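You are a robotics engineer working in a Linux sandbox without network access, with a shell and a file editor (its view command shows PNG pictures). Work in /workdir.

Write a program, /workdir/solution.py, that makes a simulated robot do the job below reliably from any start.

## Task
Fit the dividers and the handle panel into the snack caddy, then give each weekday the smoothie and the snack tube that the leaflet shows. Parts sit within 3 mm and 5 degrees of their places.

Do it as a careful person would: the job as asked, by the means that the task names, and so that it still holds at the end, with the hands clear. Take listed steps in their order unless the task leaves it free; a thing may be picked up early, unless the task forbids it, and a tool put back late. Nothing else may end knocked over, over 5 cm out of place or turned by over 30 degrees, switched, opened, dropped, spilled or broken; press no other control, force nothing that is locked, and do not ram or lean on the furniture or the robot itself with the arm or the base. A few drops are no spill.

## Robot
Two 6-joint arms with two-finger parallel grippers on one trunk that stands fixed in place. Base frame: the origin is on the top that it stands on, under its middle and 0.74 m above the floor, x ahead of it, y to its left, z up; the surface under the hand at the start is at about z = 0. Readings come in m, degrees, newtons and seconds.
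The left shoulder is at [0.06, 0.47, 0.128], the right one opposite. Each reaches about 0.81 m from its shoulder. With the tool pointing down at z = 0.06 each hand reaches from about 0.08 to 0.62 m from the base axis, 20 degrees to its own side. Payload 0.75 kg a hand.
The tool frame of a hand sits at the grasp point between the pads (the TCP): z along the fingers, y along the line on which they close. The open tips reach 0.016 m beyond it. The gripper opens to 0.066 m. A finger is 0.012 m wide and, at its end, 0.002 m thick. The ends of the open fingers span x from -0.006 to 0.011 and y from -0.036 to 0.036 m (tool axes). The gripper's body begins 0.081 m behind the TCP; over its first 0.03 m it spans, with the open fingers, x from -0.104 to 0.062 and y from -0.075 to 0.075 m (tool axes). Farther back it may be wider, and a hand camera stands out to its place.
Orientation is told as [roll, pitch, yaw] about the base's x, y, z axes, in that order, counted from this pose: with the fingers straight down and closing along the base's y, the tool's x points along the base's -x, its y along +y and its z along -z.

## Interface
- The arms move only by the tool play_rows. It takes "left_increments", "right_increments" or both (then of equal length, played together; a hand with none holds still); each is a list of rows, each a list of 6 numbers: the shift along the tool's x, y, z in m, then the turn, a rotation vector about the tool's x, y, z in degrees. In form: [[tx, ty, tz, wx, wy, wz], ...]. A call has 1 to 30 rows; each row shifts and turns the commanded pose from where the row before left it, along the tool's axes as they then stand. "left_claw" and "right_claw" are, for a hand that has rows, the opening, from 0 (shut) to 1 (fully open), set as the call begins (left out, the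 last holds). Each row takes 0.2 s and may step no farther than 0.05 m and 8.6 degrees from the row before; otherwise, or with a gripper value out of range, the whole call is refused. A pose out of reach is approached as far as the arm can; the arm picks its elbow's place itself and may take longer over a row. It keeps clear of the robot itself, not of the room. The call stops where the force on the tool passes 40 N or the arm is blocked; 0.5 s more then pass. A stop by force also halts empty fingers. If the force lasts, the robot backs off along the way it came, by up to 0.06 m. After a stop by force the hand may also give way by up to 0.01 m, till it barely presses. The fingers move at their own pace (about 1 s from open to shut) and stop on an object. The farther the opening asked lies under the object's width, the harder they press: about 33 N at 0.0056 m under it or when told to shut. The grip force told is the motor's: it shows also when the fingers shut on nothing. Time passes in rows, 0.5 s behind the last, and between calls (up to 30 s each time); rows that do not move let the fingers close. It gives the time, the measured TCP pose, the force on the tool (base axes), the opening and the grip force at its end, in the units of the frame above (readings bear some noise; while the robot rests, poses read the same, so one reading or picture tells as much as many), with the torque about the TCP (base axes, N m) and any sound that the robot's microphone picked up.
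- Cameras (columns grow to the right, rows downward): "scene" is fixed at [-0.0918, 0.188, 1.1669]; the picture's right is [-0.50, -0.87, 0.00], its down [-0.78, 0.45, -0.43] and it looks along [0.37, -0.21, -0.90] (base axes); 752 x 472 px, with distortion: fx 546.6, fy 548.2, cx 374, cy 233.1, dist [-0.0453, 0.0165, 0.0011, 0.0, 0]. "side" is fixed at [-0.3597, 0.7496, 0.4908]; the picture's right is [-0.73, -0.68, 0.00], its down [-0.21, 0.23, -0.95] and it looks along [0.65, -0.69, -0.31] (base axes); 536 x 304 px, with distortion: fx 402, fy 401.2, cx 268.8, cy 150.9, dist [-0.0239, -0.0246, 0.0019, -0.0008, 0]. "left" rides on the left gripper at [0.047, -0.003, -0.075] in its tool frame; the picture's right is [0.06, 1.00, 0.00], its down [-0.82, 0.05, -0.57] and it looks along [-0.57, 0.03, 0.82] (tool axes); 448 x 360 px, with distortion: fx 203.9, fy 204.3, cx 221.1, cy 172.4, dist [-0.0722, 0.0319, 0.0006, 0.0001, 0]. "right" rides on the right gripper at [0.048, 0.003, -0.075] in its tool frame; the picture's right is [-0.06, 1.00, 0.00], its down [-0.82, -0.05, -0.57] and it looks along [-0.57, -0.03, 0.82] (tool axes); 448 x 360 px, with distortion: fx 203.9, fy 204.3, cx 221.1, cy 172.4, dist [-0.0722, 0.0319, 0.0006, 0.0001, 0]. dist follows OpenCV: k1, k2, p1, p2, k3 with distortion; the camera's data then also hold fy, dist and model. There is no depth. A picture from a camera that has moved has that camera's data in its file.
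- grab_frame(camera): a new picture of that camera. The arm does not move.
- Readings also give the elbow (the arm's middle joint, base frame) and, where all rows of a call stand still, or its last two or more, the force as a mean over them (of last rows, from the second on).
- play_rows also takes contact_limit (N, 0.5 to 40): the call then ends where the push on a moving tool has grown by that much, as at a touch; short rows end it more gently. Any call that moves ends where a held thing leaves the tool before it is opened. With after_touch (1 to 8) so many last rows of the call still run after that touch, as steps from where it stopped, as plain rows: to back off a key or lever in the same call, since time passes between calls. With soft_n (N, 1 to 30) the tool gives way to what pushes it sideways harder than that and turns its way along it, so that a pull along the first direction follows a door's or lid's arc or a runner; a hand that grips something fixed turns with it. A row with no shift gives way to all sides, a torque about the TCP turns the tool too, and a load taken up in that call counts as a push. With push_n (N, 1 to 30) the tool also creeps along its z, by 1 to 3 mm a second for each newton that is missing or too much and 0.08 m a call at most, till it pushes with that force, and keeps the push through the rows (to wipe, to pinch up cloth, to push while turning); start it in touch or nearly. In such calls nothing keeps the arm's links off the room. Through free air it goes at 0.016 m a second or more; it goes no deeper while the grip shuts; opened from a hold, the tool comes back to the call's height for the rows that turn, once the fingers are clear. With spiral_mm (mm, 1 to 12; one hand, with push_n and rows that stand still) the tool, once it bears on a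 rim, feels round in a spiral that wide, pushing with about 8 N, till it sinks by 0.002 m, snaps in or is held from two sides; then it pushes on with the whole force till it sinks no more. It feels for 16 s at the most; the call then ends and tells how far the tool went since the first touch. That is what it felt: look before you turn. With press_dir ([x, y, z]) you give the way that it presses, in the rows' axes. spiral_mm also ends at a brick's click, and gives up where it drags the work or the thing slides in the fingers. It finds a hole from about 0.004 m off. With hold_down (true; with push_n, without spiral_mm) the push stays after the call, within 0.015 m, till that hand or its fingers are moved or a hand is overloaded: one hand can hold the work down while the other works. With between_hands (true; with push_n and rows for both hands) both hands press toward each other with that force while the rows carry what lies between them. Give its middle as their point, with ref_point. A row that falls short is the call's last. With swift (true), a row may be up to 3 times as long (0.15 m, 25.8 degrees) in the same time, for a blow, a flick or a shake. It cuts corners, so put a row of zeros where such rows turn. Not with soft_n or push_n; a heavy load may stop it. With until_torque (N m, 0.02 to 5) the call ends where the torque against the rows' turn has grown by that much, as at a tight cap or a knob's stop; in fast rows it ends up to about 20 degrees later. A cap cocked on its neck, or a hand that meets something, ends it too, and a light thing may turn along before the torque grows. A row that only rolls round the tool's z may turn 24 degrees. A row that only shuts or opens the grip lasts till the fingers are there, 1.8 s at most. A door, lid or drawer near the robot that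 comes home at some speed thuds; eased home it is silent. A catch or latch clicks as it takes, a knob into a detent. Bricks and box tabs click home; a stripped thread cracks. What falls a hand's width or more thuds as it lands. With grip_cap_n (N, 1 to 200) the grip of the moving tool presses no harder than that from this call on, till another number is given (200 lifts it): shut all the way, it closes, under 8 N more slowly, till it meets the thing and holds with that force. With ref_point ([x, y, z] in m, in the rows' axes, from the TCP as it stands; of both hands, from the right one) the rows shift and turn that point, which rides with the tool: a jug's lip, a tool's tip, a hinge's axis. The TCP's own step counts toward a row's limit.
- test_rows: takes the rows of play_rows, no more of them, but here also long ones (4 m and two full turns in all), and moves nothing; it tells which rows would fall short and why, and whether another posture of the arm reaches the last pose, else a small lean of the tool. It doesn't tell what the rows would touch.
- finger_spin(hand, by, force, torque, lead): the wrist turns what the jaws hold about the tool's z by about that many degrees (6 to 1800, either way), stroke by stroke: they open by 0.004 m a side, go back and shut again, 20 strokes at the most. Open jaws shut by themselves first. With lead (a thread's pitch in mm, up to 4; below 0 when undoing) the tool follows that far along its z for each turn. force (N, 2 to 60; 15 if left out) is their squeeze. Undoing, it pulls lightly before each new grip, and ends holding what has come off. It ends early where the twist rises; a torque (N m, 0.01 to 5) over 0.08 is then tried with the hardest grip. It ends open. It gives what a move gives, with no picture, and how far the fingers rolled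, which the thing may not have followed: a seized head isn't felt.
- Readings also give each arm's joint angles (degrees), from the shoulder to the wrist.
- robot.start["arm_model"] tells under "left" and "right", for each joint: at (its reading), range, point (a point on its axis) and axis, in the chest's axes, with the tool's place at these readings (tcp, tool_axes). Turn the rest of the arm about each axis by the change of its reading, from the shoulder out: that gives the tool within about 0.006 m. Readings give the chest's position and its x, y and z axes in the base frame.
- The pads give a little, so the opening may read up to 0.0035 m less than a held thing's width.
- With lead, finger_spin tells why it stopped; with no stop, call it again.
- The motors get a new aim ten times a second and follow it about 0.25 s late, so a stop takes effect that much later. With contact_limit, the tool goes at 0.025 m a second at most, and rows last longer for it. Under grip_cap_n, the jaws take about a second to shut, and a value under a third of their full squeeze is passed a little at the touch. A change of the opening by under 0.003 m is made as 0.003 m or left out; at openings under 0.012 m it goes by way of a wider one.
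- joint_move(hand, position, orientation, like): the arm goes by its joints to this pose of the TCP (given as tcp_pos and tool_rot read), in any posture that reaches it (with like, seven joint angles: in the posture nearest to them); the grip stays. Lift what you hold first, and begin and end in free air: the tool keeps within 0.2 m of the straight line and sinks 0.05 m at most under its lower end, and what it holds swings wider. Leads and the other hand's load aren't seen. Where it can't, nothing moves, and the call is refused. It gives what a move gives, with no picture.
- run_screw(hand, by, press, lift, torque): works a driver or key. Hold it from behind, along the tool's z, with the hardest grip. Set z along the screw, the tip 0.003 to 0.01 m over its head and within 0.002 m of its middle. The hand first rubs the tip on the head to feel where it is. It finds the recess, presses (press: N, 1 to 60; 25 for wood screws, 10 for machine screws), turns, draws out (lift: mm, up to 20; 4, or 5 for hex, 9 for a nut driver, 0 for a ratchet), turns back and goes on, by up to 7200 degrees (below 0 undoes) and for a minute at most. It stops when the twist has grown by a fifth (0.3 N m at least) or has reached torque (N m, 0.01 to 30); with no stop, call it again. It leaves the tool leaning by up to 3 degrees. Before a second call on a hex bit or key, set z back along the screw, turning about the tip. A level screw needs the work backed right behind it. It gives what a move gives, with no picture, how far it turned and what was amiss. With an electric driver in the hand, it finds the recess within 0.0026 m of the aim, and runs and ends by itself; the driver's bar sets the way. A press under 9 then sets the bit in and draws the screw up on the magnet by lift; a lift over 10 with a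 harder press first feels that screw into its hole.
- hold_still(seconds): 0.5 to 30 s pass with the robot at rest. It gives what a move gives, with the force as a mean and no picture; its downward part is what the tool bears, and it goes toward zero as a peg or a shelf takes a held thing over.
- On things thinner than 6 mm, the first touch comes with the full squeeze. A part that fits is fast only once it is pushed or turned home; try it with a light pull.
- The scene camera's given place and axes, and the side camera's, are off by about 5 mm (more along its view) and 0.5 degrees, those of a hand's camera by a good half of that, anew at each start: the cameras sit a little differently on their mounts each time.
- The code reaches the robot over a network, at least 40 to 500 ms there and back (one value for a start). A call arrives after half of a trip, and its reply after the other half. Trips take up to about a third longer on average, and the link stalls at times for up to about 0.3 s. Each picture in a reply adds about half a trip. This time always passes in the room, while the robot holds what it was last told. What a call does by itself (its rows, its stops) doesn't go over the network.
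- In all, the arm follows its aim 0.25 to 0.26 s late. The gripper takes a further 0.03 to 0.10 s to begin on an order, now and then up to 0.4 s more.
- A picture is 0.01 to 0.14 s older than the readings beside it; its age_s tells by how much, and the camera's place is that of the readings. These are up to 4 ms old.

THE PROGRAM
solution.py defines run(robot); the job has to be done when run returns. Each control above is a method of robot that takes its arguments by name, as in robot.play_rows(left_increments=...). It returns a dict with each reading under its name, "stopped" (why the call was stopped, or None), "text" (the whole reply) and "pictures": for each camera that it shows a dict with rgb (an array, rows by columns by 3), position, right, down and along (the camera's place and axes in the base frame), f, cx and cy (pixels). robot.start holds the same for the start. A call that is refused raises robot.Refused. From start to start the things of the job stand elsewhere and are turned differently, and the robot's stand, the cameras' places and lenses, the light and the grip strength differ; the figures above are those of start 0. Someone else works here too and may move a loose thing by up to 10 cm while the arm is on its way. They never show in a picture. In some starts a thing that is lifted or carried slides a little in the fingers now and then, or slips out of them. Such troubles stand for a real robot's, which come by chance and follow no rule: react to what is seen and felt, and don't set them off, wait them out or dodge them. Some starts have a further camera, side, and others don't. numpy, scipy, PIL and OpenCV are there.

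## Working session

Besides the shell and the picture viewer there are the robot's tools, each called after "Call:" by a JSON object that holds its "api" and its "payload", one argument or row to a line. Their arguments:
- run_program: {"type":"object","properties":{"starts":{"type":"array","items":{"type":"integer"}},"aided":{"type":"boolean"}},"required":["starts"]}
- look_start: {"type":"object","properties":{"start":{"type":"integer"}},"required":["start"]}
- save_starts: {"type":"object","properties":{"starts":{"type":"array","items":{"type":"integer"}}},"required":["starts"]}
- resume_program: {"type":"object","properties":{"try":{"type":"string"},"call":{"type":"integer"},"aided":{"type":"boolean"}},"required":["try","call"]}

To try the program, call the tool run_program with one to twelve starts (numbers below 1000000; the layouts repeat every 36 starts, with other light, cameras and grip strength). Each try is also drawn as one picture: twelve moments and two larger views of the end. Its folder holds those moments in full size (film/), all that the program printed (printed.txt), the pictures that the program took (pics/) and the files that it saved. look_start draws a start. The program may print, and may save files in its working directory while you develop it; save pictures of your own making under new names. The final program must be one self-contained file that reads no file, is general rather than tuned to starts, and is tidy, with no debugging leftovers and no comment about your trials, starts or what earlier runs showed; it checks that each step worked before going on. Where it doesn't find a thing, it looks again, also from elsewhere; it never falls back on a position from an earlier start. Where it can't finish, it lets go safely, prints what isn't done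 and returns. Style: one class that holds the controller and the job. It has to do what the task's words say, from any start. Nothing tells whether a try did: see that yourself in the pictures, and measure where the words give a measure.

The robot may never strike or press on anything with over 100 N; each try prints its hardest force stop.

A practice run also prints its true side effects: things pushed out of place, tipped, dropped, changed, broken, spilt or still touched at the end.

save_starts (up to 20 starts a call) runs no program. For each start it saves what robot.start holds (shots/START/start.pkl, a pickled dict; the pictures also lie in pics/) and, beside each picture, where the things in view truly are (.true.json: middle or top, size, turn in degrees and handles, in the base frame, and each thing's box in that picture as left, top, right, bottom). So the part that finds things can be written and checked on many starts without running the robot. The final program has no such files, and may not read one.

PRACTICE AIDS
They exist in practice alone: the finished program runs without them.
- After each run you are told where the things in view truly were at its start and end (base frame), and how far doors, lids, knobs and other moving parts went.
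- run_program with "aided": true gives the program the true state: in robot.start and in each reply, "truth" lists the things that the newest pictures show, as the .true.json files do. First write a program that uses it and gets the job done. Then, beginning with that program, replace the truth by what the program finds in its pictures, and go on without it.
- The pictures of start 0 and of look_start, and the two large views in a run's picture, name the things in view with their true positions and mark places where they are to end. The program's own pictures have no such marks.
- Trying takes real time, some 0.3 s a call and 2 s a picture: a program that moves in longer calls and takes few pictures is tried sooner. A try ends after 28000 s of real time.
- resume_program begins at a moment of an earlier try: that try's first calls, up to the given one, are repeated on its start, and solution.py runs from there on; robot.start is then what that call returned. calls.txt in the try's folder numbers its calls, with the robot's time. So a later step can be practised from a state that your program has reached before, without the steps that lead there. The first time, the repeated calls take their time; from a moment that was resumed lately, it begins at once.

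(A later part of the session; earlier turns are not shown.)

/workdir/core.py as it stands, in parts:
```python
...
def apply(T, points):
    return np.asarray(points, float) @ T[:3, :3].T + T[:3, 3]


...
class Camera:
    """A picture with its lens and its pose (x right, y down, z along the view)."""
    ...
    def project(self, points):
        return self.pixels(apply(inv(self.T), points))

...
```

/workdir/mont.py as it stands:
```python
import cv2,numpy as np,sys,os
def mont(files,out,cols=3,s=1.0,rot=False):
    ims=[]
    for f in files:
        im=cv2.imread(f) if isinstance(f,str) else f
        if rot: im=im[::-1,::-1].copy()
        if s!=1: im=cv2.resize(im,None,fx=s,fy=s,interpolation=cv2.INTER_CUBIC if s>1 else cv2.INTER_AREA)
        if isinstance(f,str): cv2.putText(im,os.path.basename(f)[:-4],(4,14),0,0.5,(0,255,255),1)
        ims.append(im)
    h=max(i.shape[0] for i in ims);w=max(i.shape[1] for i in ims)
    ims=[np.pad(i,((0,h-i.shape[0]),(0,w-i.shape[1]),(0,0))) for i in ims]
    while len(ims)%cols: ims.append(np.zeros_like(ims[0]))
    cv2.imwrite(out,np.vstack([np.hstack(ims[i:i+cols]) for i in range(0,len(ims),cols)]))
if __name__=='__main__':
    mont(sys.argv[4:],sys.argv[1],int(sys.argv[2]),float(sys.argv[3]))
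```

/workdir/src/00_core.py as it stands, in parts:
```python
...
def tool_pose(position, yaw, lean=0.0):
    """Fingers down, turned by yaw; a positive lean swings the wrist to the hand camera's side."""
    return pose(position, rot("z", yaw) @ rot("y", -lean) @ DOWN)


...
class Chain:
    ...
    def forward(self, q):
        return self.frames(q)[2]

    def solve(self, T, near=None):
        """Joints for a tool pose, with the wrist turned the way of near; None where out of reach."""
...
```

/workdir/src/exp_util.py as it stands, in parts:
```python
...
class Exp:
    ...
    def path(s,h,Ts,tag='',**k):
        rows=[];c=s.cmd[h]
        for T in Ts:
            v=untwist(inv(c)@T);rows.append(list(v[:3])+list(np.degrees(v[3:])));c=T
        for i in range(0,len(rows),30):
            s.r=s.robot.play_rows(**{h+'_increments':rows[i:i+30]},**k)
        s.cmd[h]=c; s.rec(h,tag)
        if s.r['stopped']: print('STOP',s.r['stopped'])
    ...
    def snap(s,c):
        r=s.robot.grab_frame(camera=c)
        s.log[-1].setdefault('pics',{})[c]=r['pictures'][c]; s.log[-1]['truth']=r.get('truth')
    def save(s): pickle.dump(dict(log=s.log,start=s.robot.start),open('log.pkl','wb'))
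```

View /workdir/v/a.png

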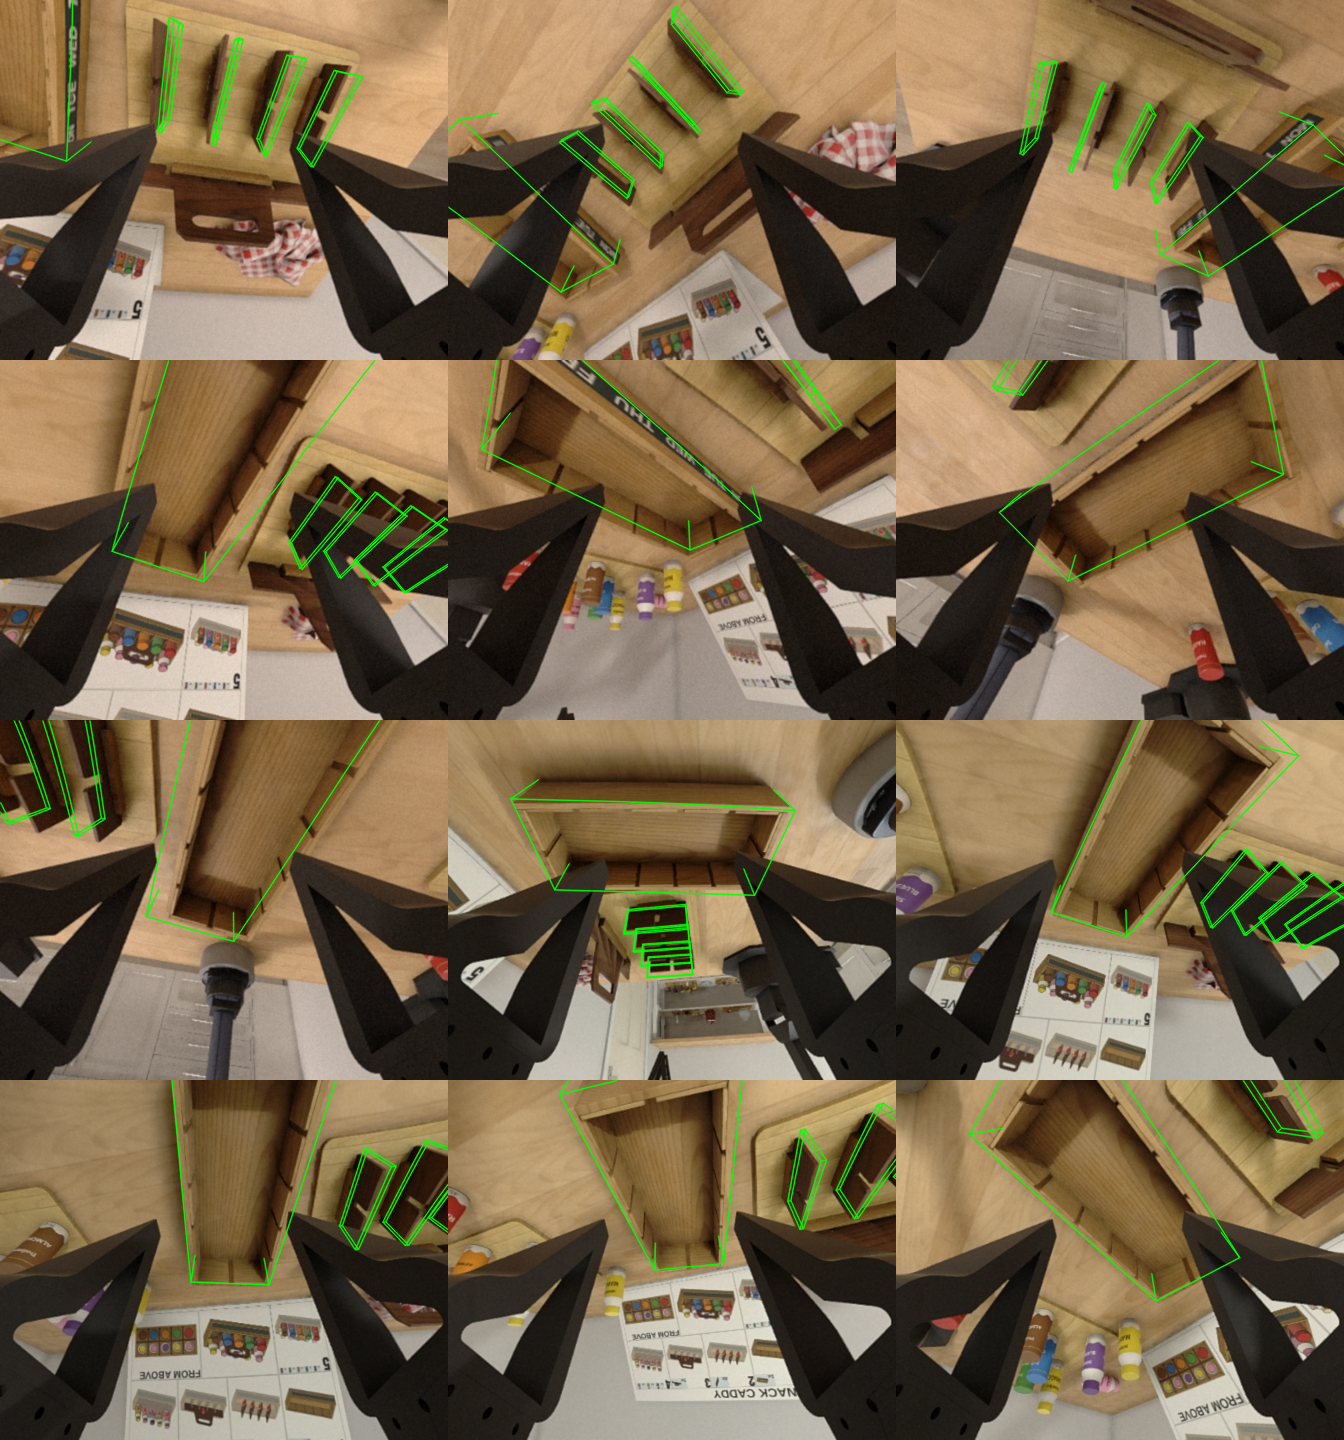

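```bash
cd /workdir; cat > src/exp3.py <<'E'
def run(robot):
    e=Exp(robot)
    def jgo(h,T):
        q0=e.ch[h].solve(e.cmd[h]);q1=e.ch[h].solve(T)
        k=int(np.abs(q1-q0).max()/4)+2
        e.path(h,[e.ch[h].forward(q0+(q1-q0)*(i+1)/k) for i in range(k)]+[T])
    for h,T in(('left',tool_pose([0.42,0.45,0.3],0,50)),('right',tool_pose([0.42,-0.45,0.3],0,50))):
        jgo(h,T)
        for c in(1,0.75,0.5,0.25,0.0,0.06,1):
            e.path(h,[T],tag='claw',**{h+'_claw':c}); e.snap(h)
    jgo('left',tool_pose([0.3,0.1,0.2],0))
    jgo('right',tool_pose([0.3,-0.1,0.3],90,50))
    for yaw in(0,-45,-90,-180):
        jgo('left',tool_pose([0.3,0.1,0.2],yaw))
        e.snap('right');e.snap('side');e.snap('scene')
        if yaw in(0,-90):
            e.path('left',[e.cmd['left']],left_claw=0.);e.snap('right')
            e.path('left',[e.cmd['left']],left_claw=1.)
    e.save()
E
cat src/00_core.py src/exp_util.py src/exp3.py > solution.py
```

```text
(no output)
```

Call:
{"api": "run_program", "payload": {
  "starts": [1]
}}

```text
start 1: the program ran to its end; ended at 58 s after 54 calls; force stops 0; side effects: none; picture: runs/006_start1/film.png
truly, at the start (base frame, m): snack caddy middle [0.267, 0.021, 0.028], turned 170.0 degrees; divider middle [0.293, 0.342, 0.034], turned 0.0 degrees; divider middle [0.293, 0.282, 0.034], turned 0.0 degrees; divider middle [0.293, 0.222, 0.034], turned 0.0 degrees; divider middle [0.293, 0.162, 0.034], turned 0.0 degrees; handle panel middle [0.408, 0.252, 0.072], turned -90.0 degrees; strawberry smoothie middle [0.52, -0.391, 0.02], turned 93.0 degrees; mango smoothie middle [0.435, -0.177, 0.05], turned 99.0 degrees; blueberry smoothie middle [0.408, -0.249, 0.059], turned -87.0 degrees; strawberry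 smoothie middle [0.29, -0.476, 0.059], turned -28.0 degrees; mango smoothie middle [0.394, -0.401, 0.059], turned -4.0 degrees; raisin tube middle [0.162, -0.259, 0.041], turned -157.0 degrees; pistachio tube middle [0.333, -0.381, 0.05], turned -84.0 degrees; apricot tube middle [0.253, -0.35, 0.05], turned 81.0 degrees; cashew tube middle [0.333, -0.315, 0.05], turned -100.0 degrees; almond tube middle [0.29, -0.249, 0.05], turned -112.0 degrees
truly, at the end (base frame, m): snack caddy middle [0.267, 0.021, 0.028], turned 170.0 degrees; divider middle [0.293, 0.342, 0.034], turned 0.0 degrees; divider middle [0.293, 0.282, 0.034], turned 0.0 degrees; divider middle [0.293, 0.222, 0.034], turned 0.0 degrees; divider middle [0.293, 0.162, 0.034], turned 0.0 degrees; handle panel middle [0.408, 0.252, 0.072], turned -90.0 degrees; strawberry smoothie middle [0.52, -0.391, 0.02], turned 93.0 degrees; mango smoothie middle [0.435, -0.177, 0.05], turned 99.0 degrees; blueberry smoothie middle [0.408, -0.249, 0.059], turned -87.0 degrees; strawberry smoothie middle [0.29, -0.476, 0.059], turned -28.0 degrees; mango smoothie middle [0.394, -0.401, 0.059], turned -4.0 degrees; raisin tube middle [0.162, -0.259, 0.041], turned -157.0 degrees; pistachio tube middle [0.333, -0.381, 0.05], turned -84.0 degrees; apricot tube middle [0.253, -0.35, 0.05], turned 81.0 degrees; cashew tube middle [0.333, -0.315, 0.05], turned -100.0 degrees; almond tube middle [0.29, -0.249, 0.05], turned -112.0 degrees
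```

```bash
cd /workdir; python3 - <<'E'
from core import *
import pickle
from mont import mont
d=pickle.load(open('runs/006_start1/log.pkl','rb'))
ims=[]
g=lambda im:np.clip((im[...,::-1]/255.)**0.6*255,0,255).astype(np.uint8)
for l in d['log']:
    if l['tag']=='claw':
        print(l['r'][l['h']+'_opening'],l['r'][l['h']+'_grip_force'],l['r']['time_s'])
        if l['h']=='left' and len(ims)<5: ims.append(g(l['pics']['left']['rgb']))
    elif 'pics' in l: ims.append(g(l['pics']['right']['rgb'])[::-1,::-1])
mont([ims[i] for i in(0,2,4,5,6,7,8,9,10)],'v/a.png',3,1.1)
E
```

```text
0.066 0.1 4.8
0.0499 0.0 6.2
0.0329 0.0 7.5
0.017 0.1 8.7
0.0 21.2 9.9
0.004 0.1 11.3
0.066 0.0 13.1
0.066 0.1 18.1
0.0499 0.1 19.3
0.0329 0.0 20.5
0.017 0.2 21.7
0.0 21.2 22.9
0.004 0.0 24.5
0.066 0.1 26.3
```

View /workdir/v/a.png

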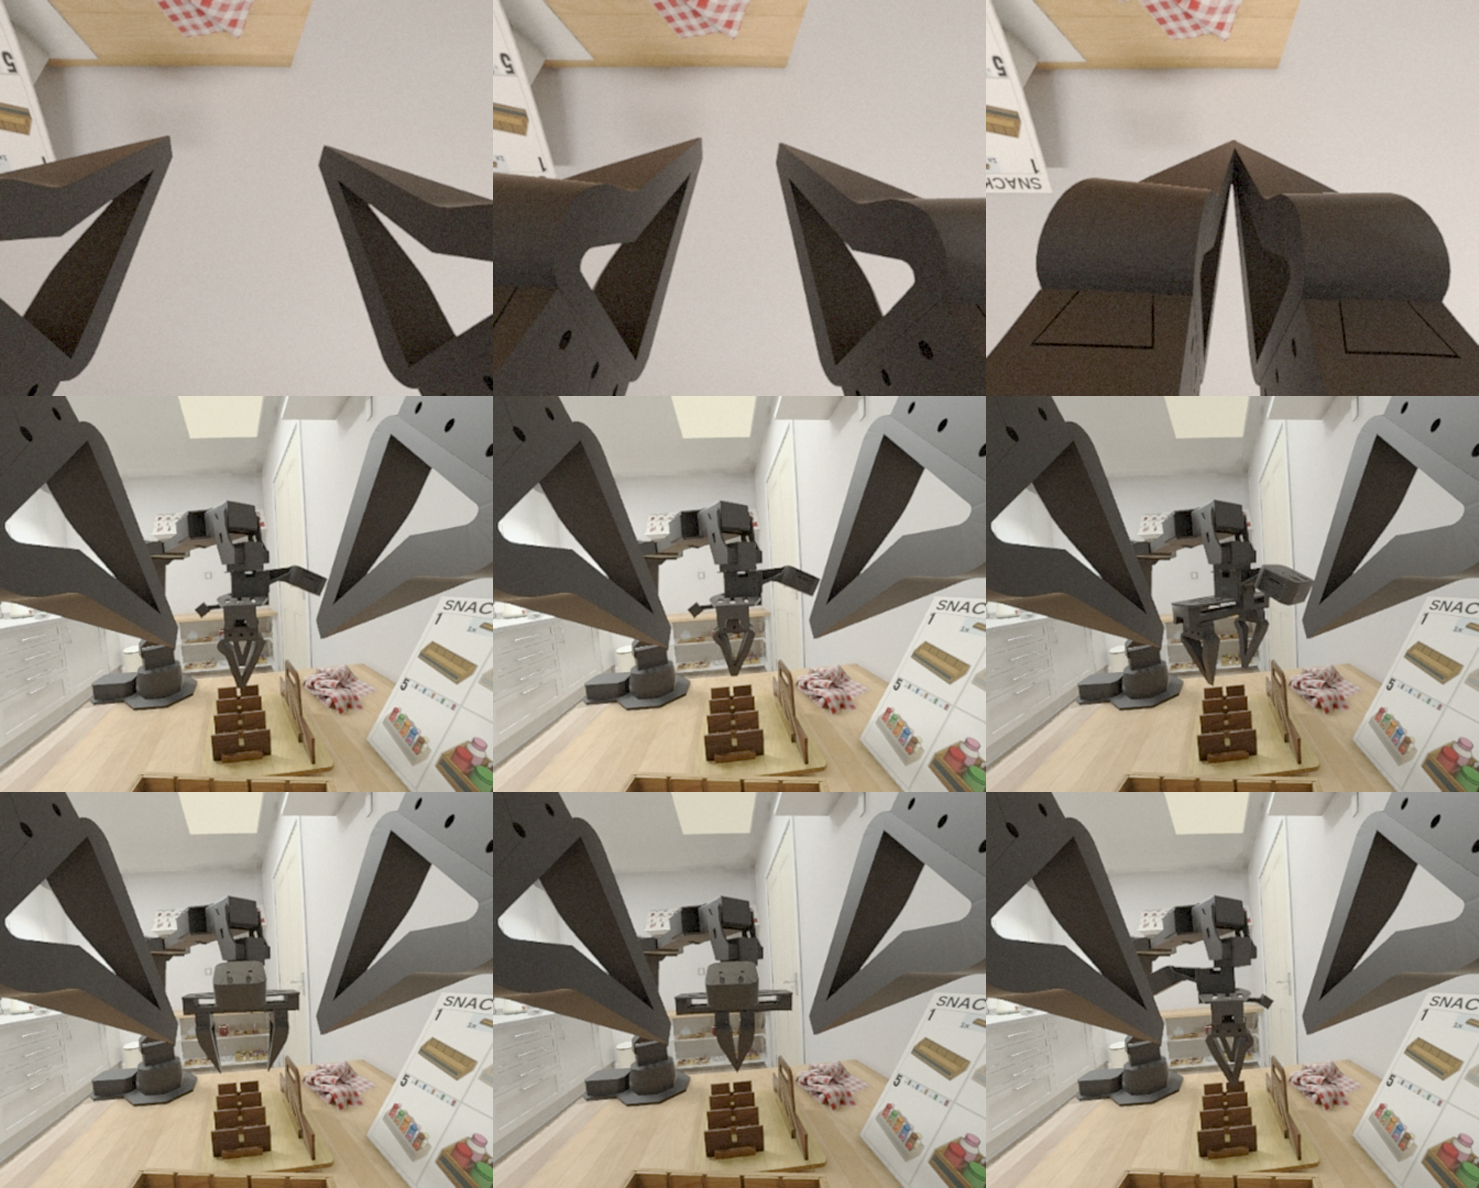

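```bash
cd /workdir; python3 - <<'E'
from core import *
import pickle
from mont import mont
d=pickle.load(open('runs/006_start1/log.pkl','rb'))
g=lambda im:np.clip((im[...,::-1]/255.)**0.6*255,0,255).astype(np.uint8)
L=[l for l in d['log'] if l['tag']!='claw' and 'pics' in l]
ims=[]
# rectify onto a plane of the left tool, mm grid
for l,plane in((L[1],'xz'),(L[3],'yz')):
    cam=Camera(l['pics']['right'])
    a,b=np.meshgrid(np.arange(-130,130,1/2.8),np.arange(-230,40,1/2.8))
    P=np.stack([a,0*a,b] if plane=='xz' else [0*a,a,b],-1)/1000
    uv=cam.project(apply(l['T'],P)).astype(np.float32)
    im=cv2.remap(g(cam.rgb),uv[...,0],uv[...,1],cv2.INTER_CUBIC)
    for k in range(-120,130,20):
        x=int((k+130)*2.8);cv2.line(im,(x,0),(x,im.shape[0]),(0,200,0),1);cv2.putText(im,str(k),(x,12),0,0.4,(0,0,255))
    for k in range(-220,40,20):
        y=int((k+230)*2.8);cv2.line(im,(0,y),(im.shape[1],y),(0,200,0),1);cv2.putText(im,str(k),(0,y),0,0.4,(0,0,255))
    ims.append(im)
C=[l for l in d['log'] if l['tag']=='claw' and l['h']=='left']
for l,(x,y) in((C[0],(60,110)),(C[2],(100,110))):
    im=g(l['pics']['left']['rgb'])[y:y+250,x:x+243]
    im=cv2.resize(im,None,fx=3,fy=3,interpolation=cv2.INTER_CUBIC)
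    ims.append(im)
mont(ims,'v/a.png',2,1)
E
```

```text
(no output)
```

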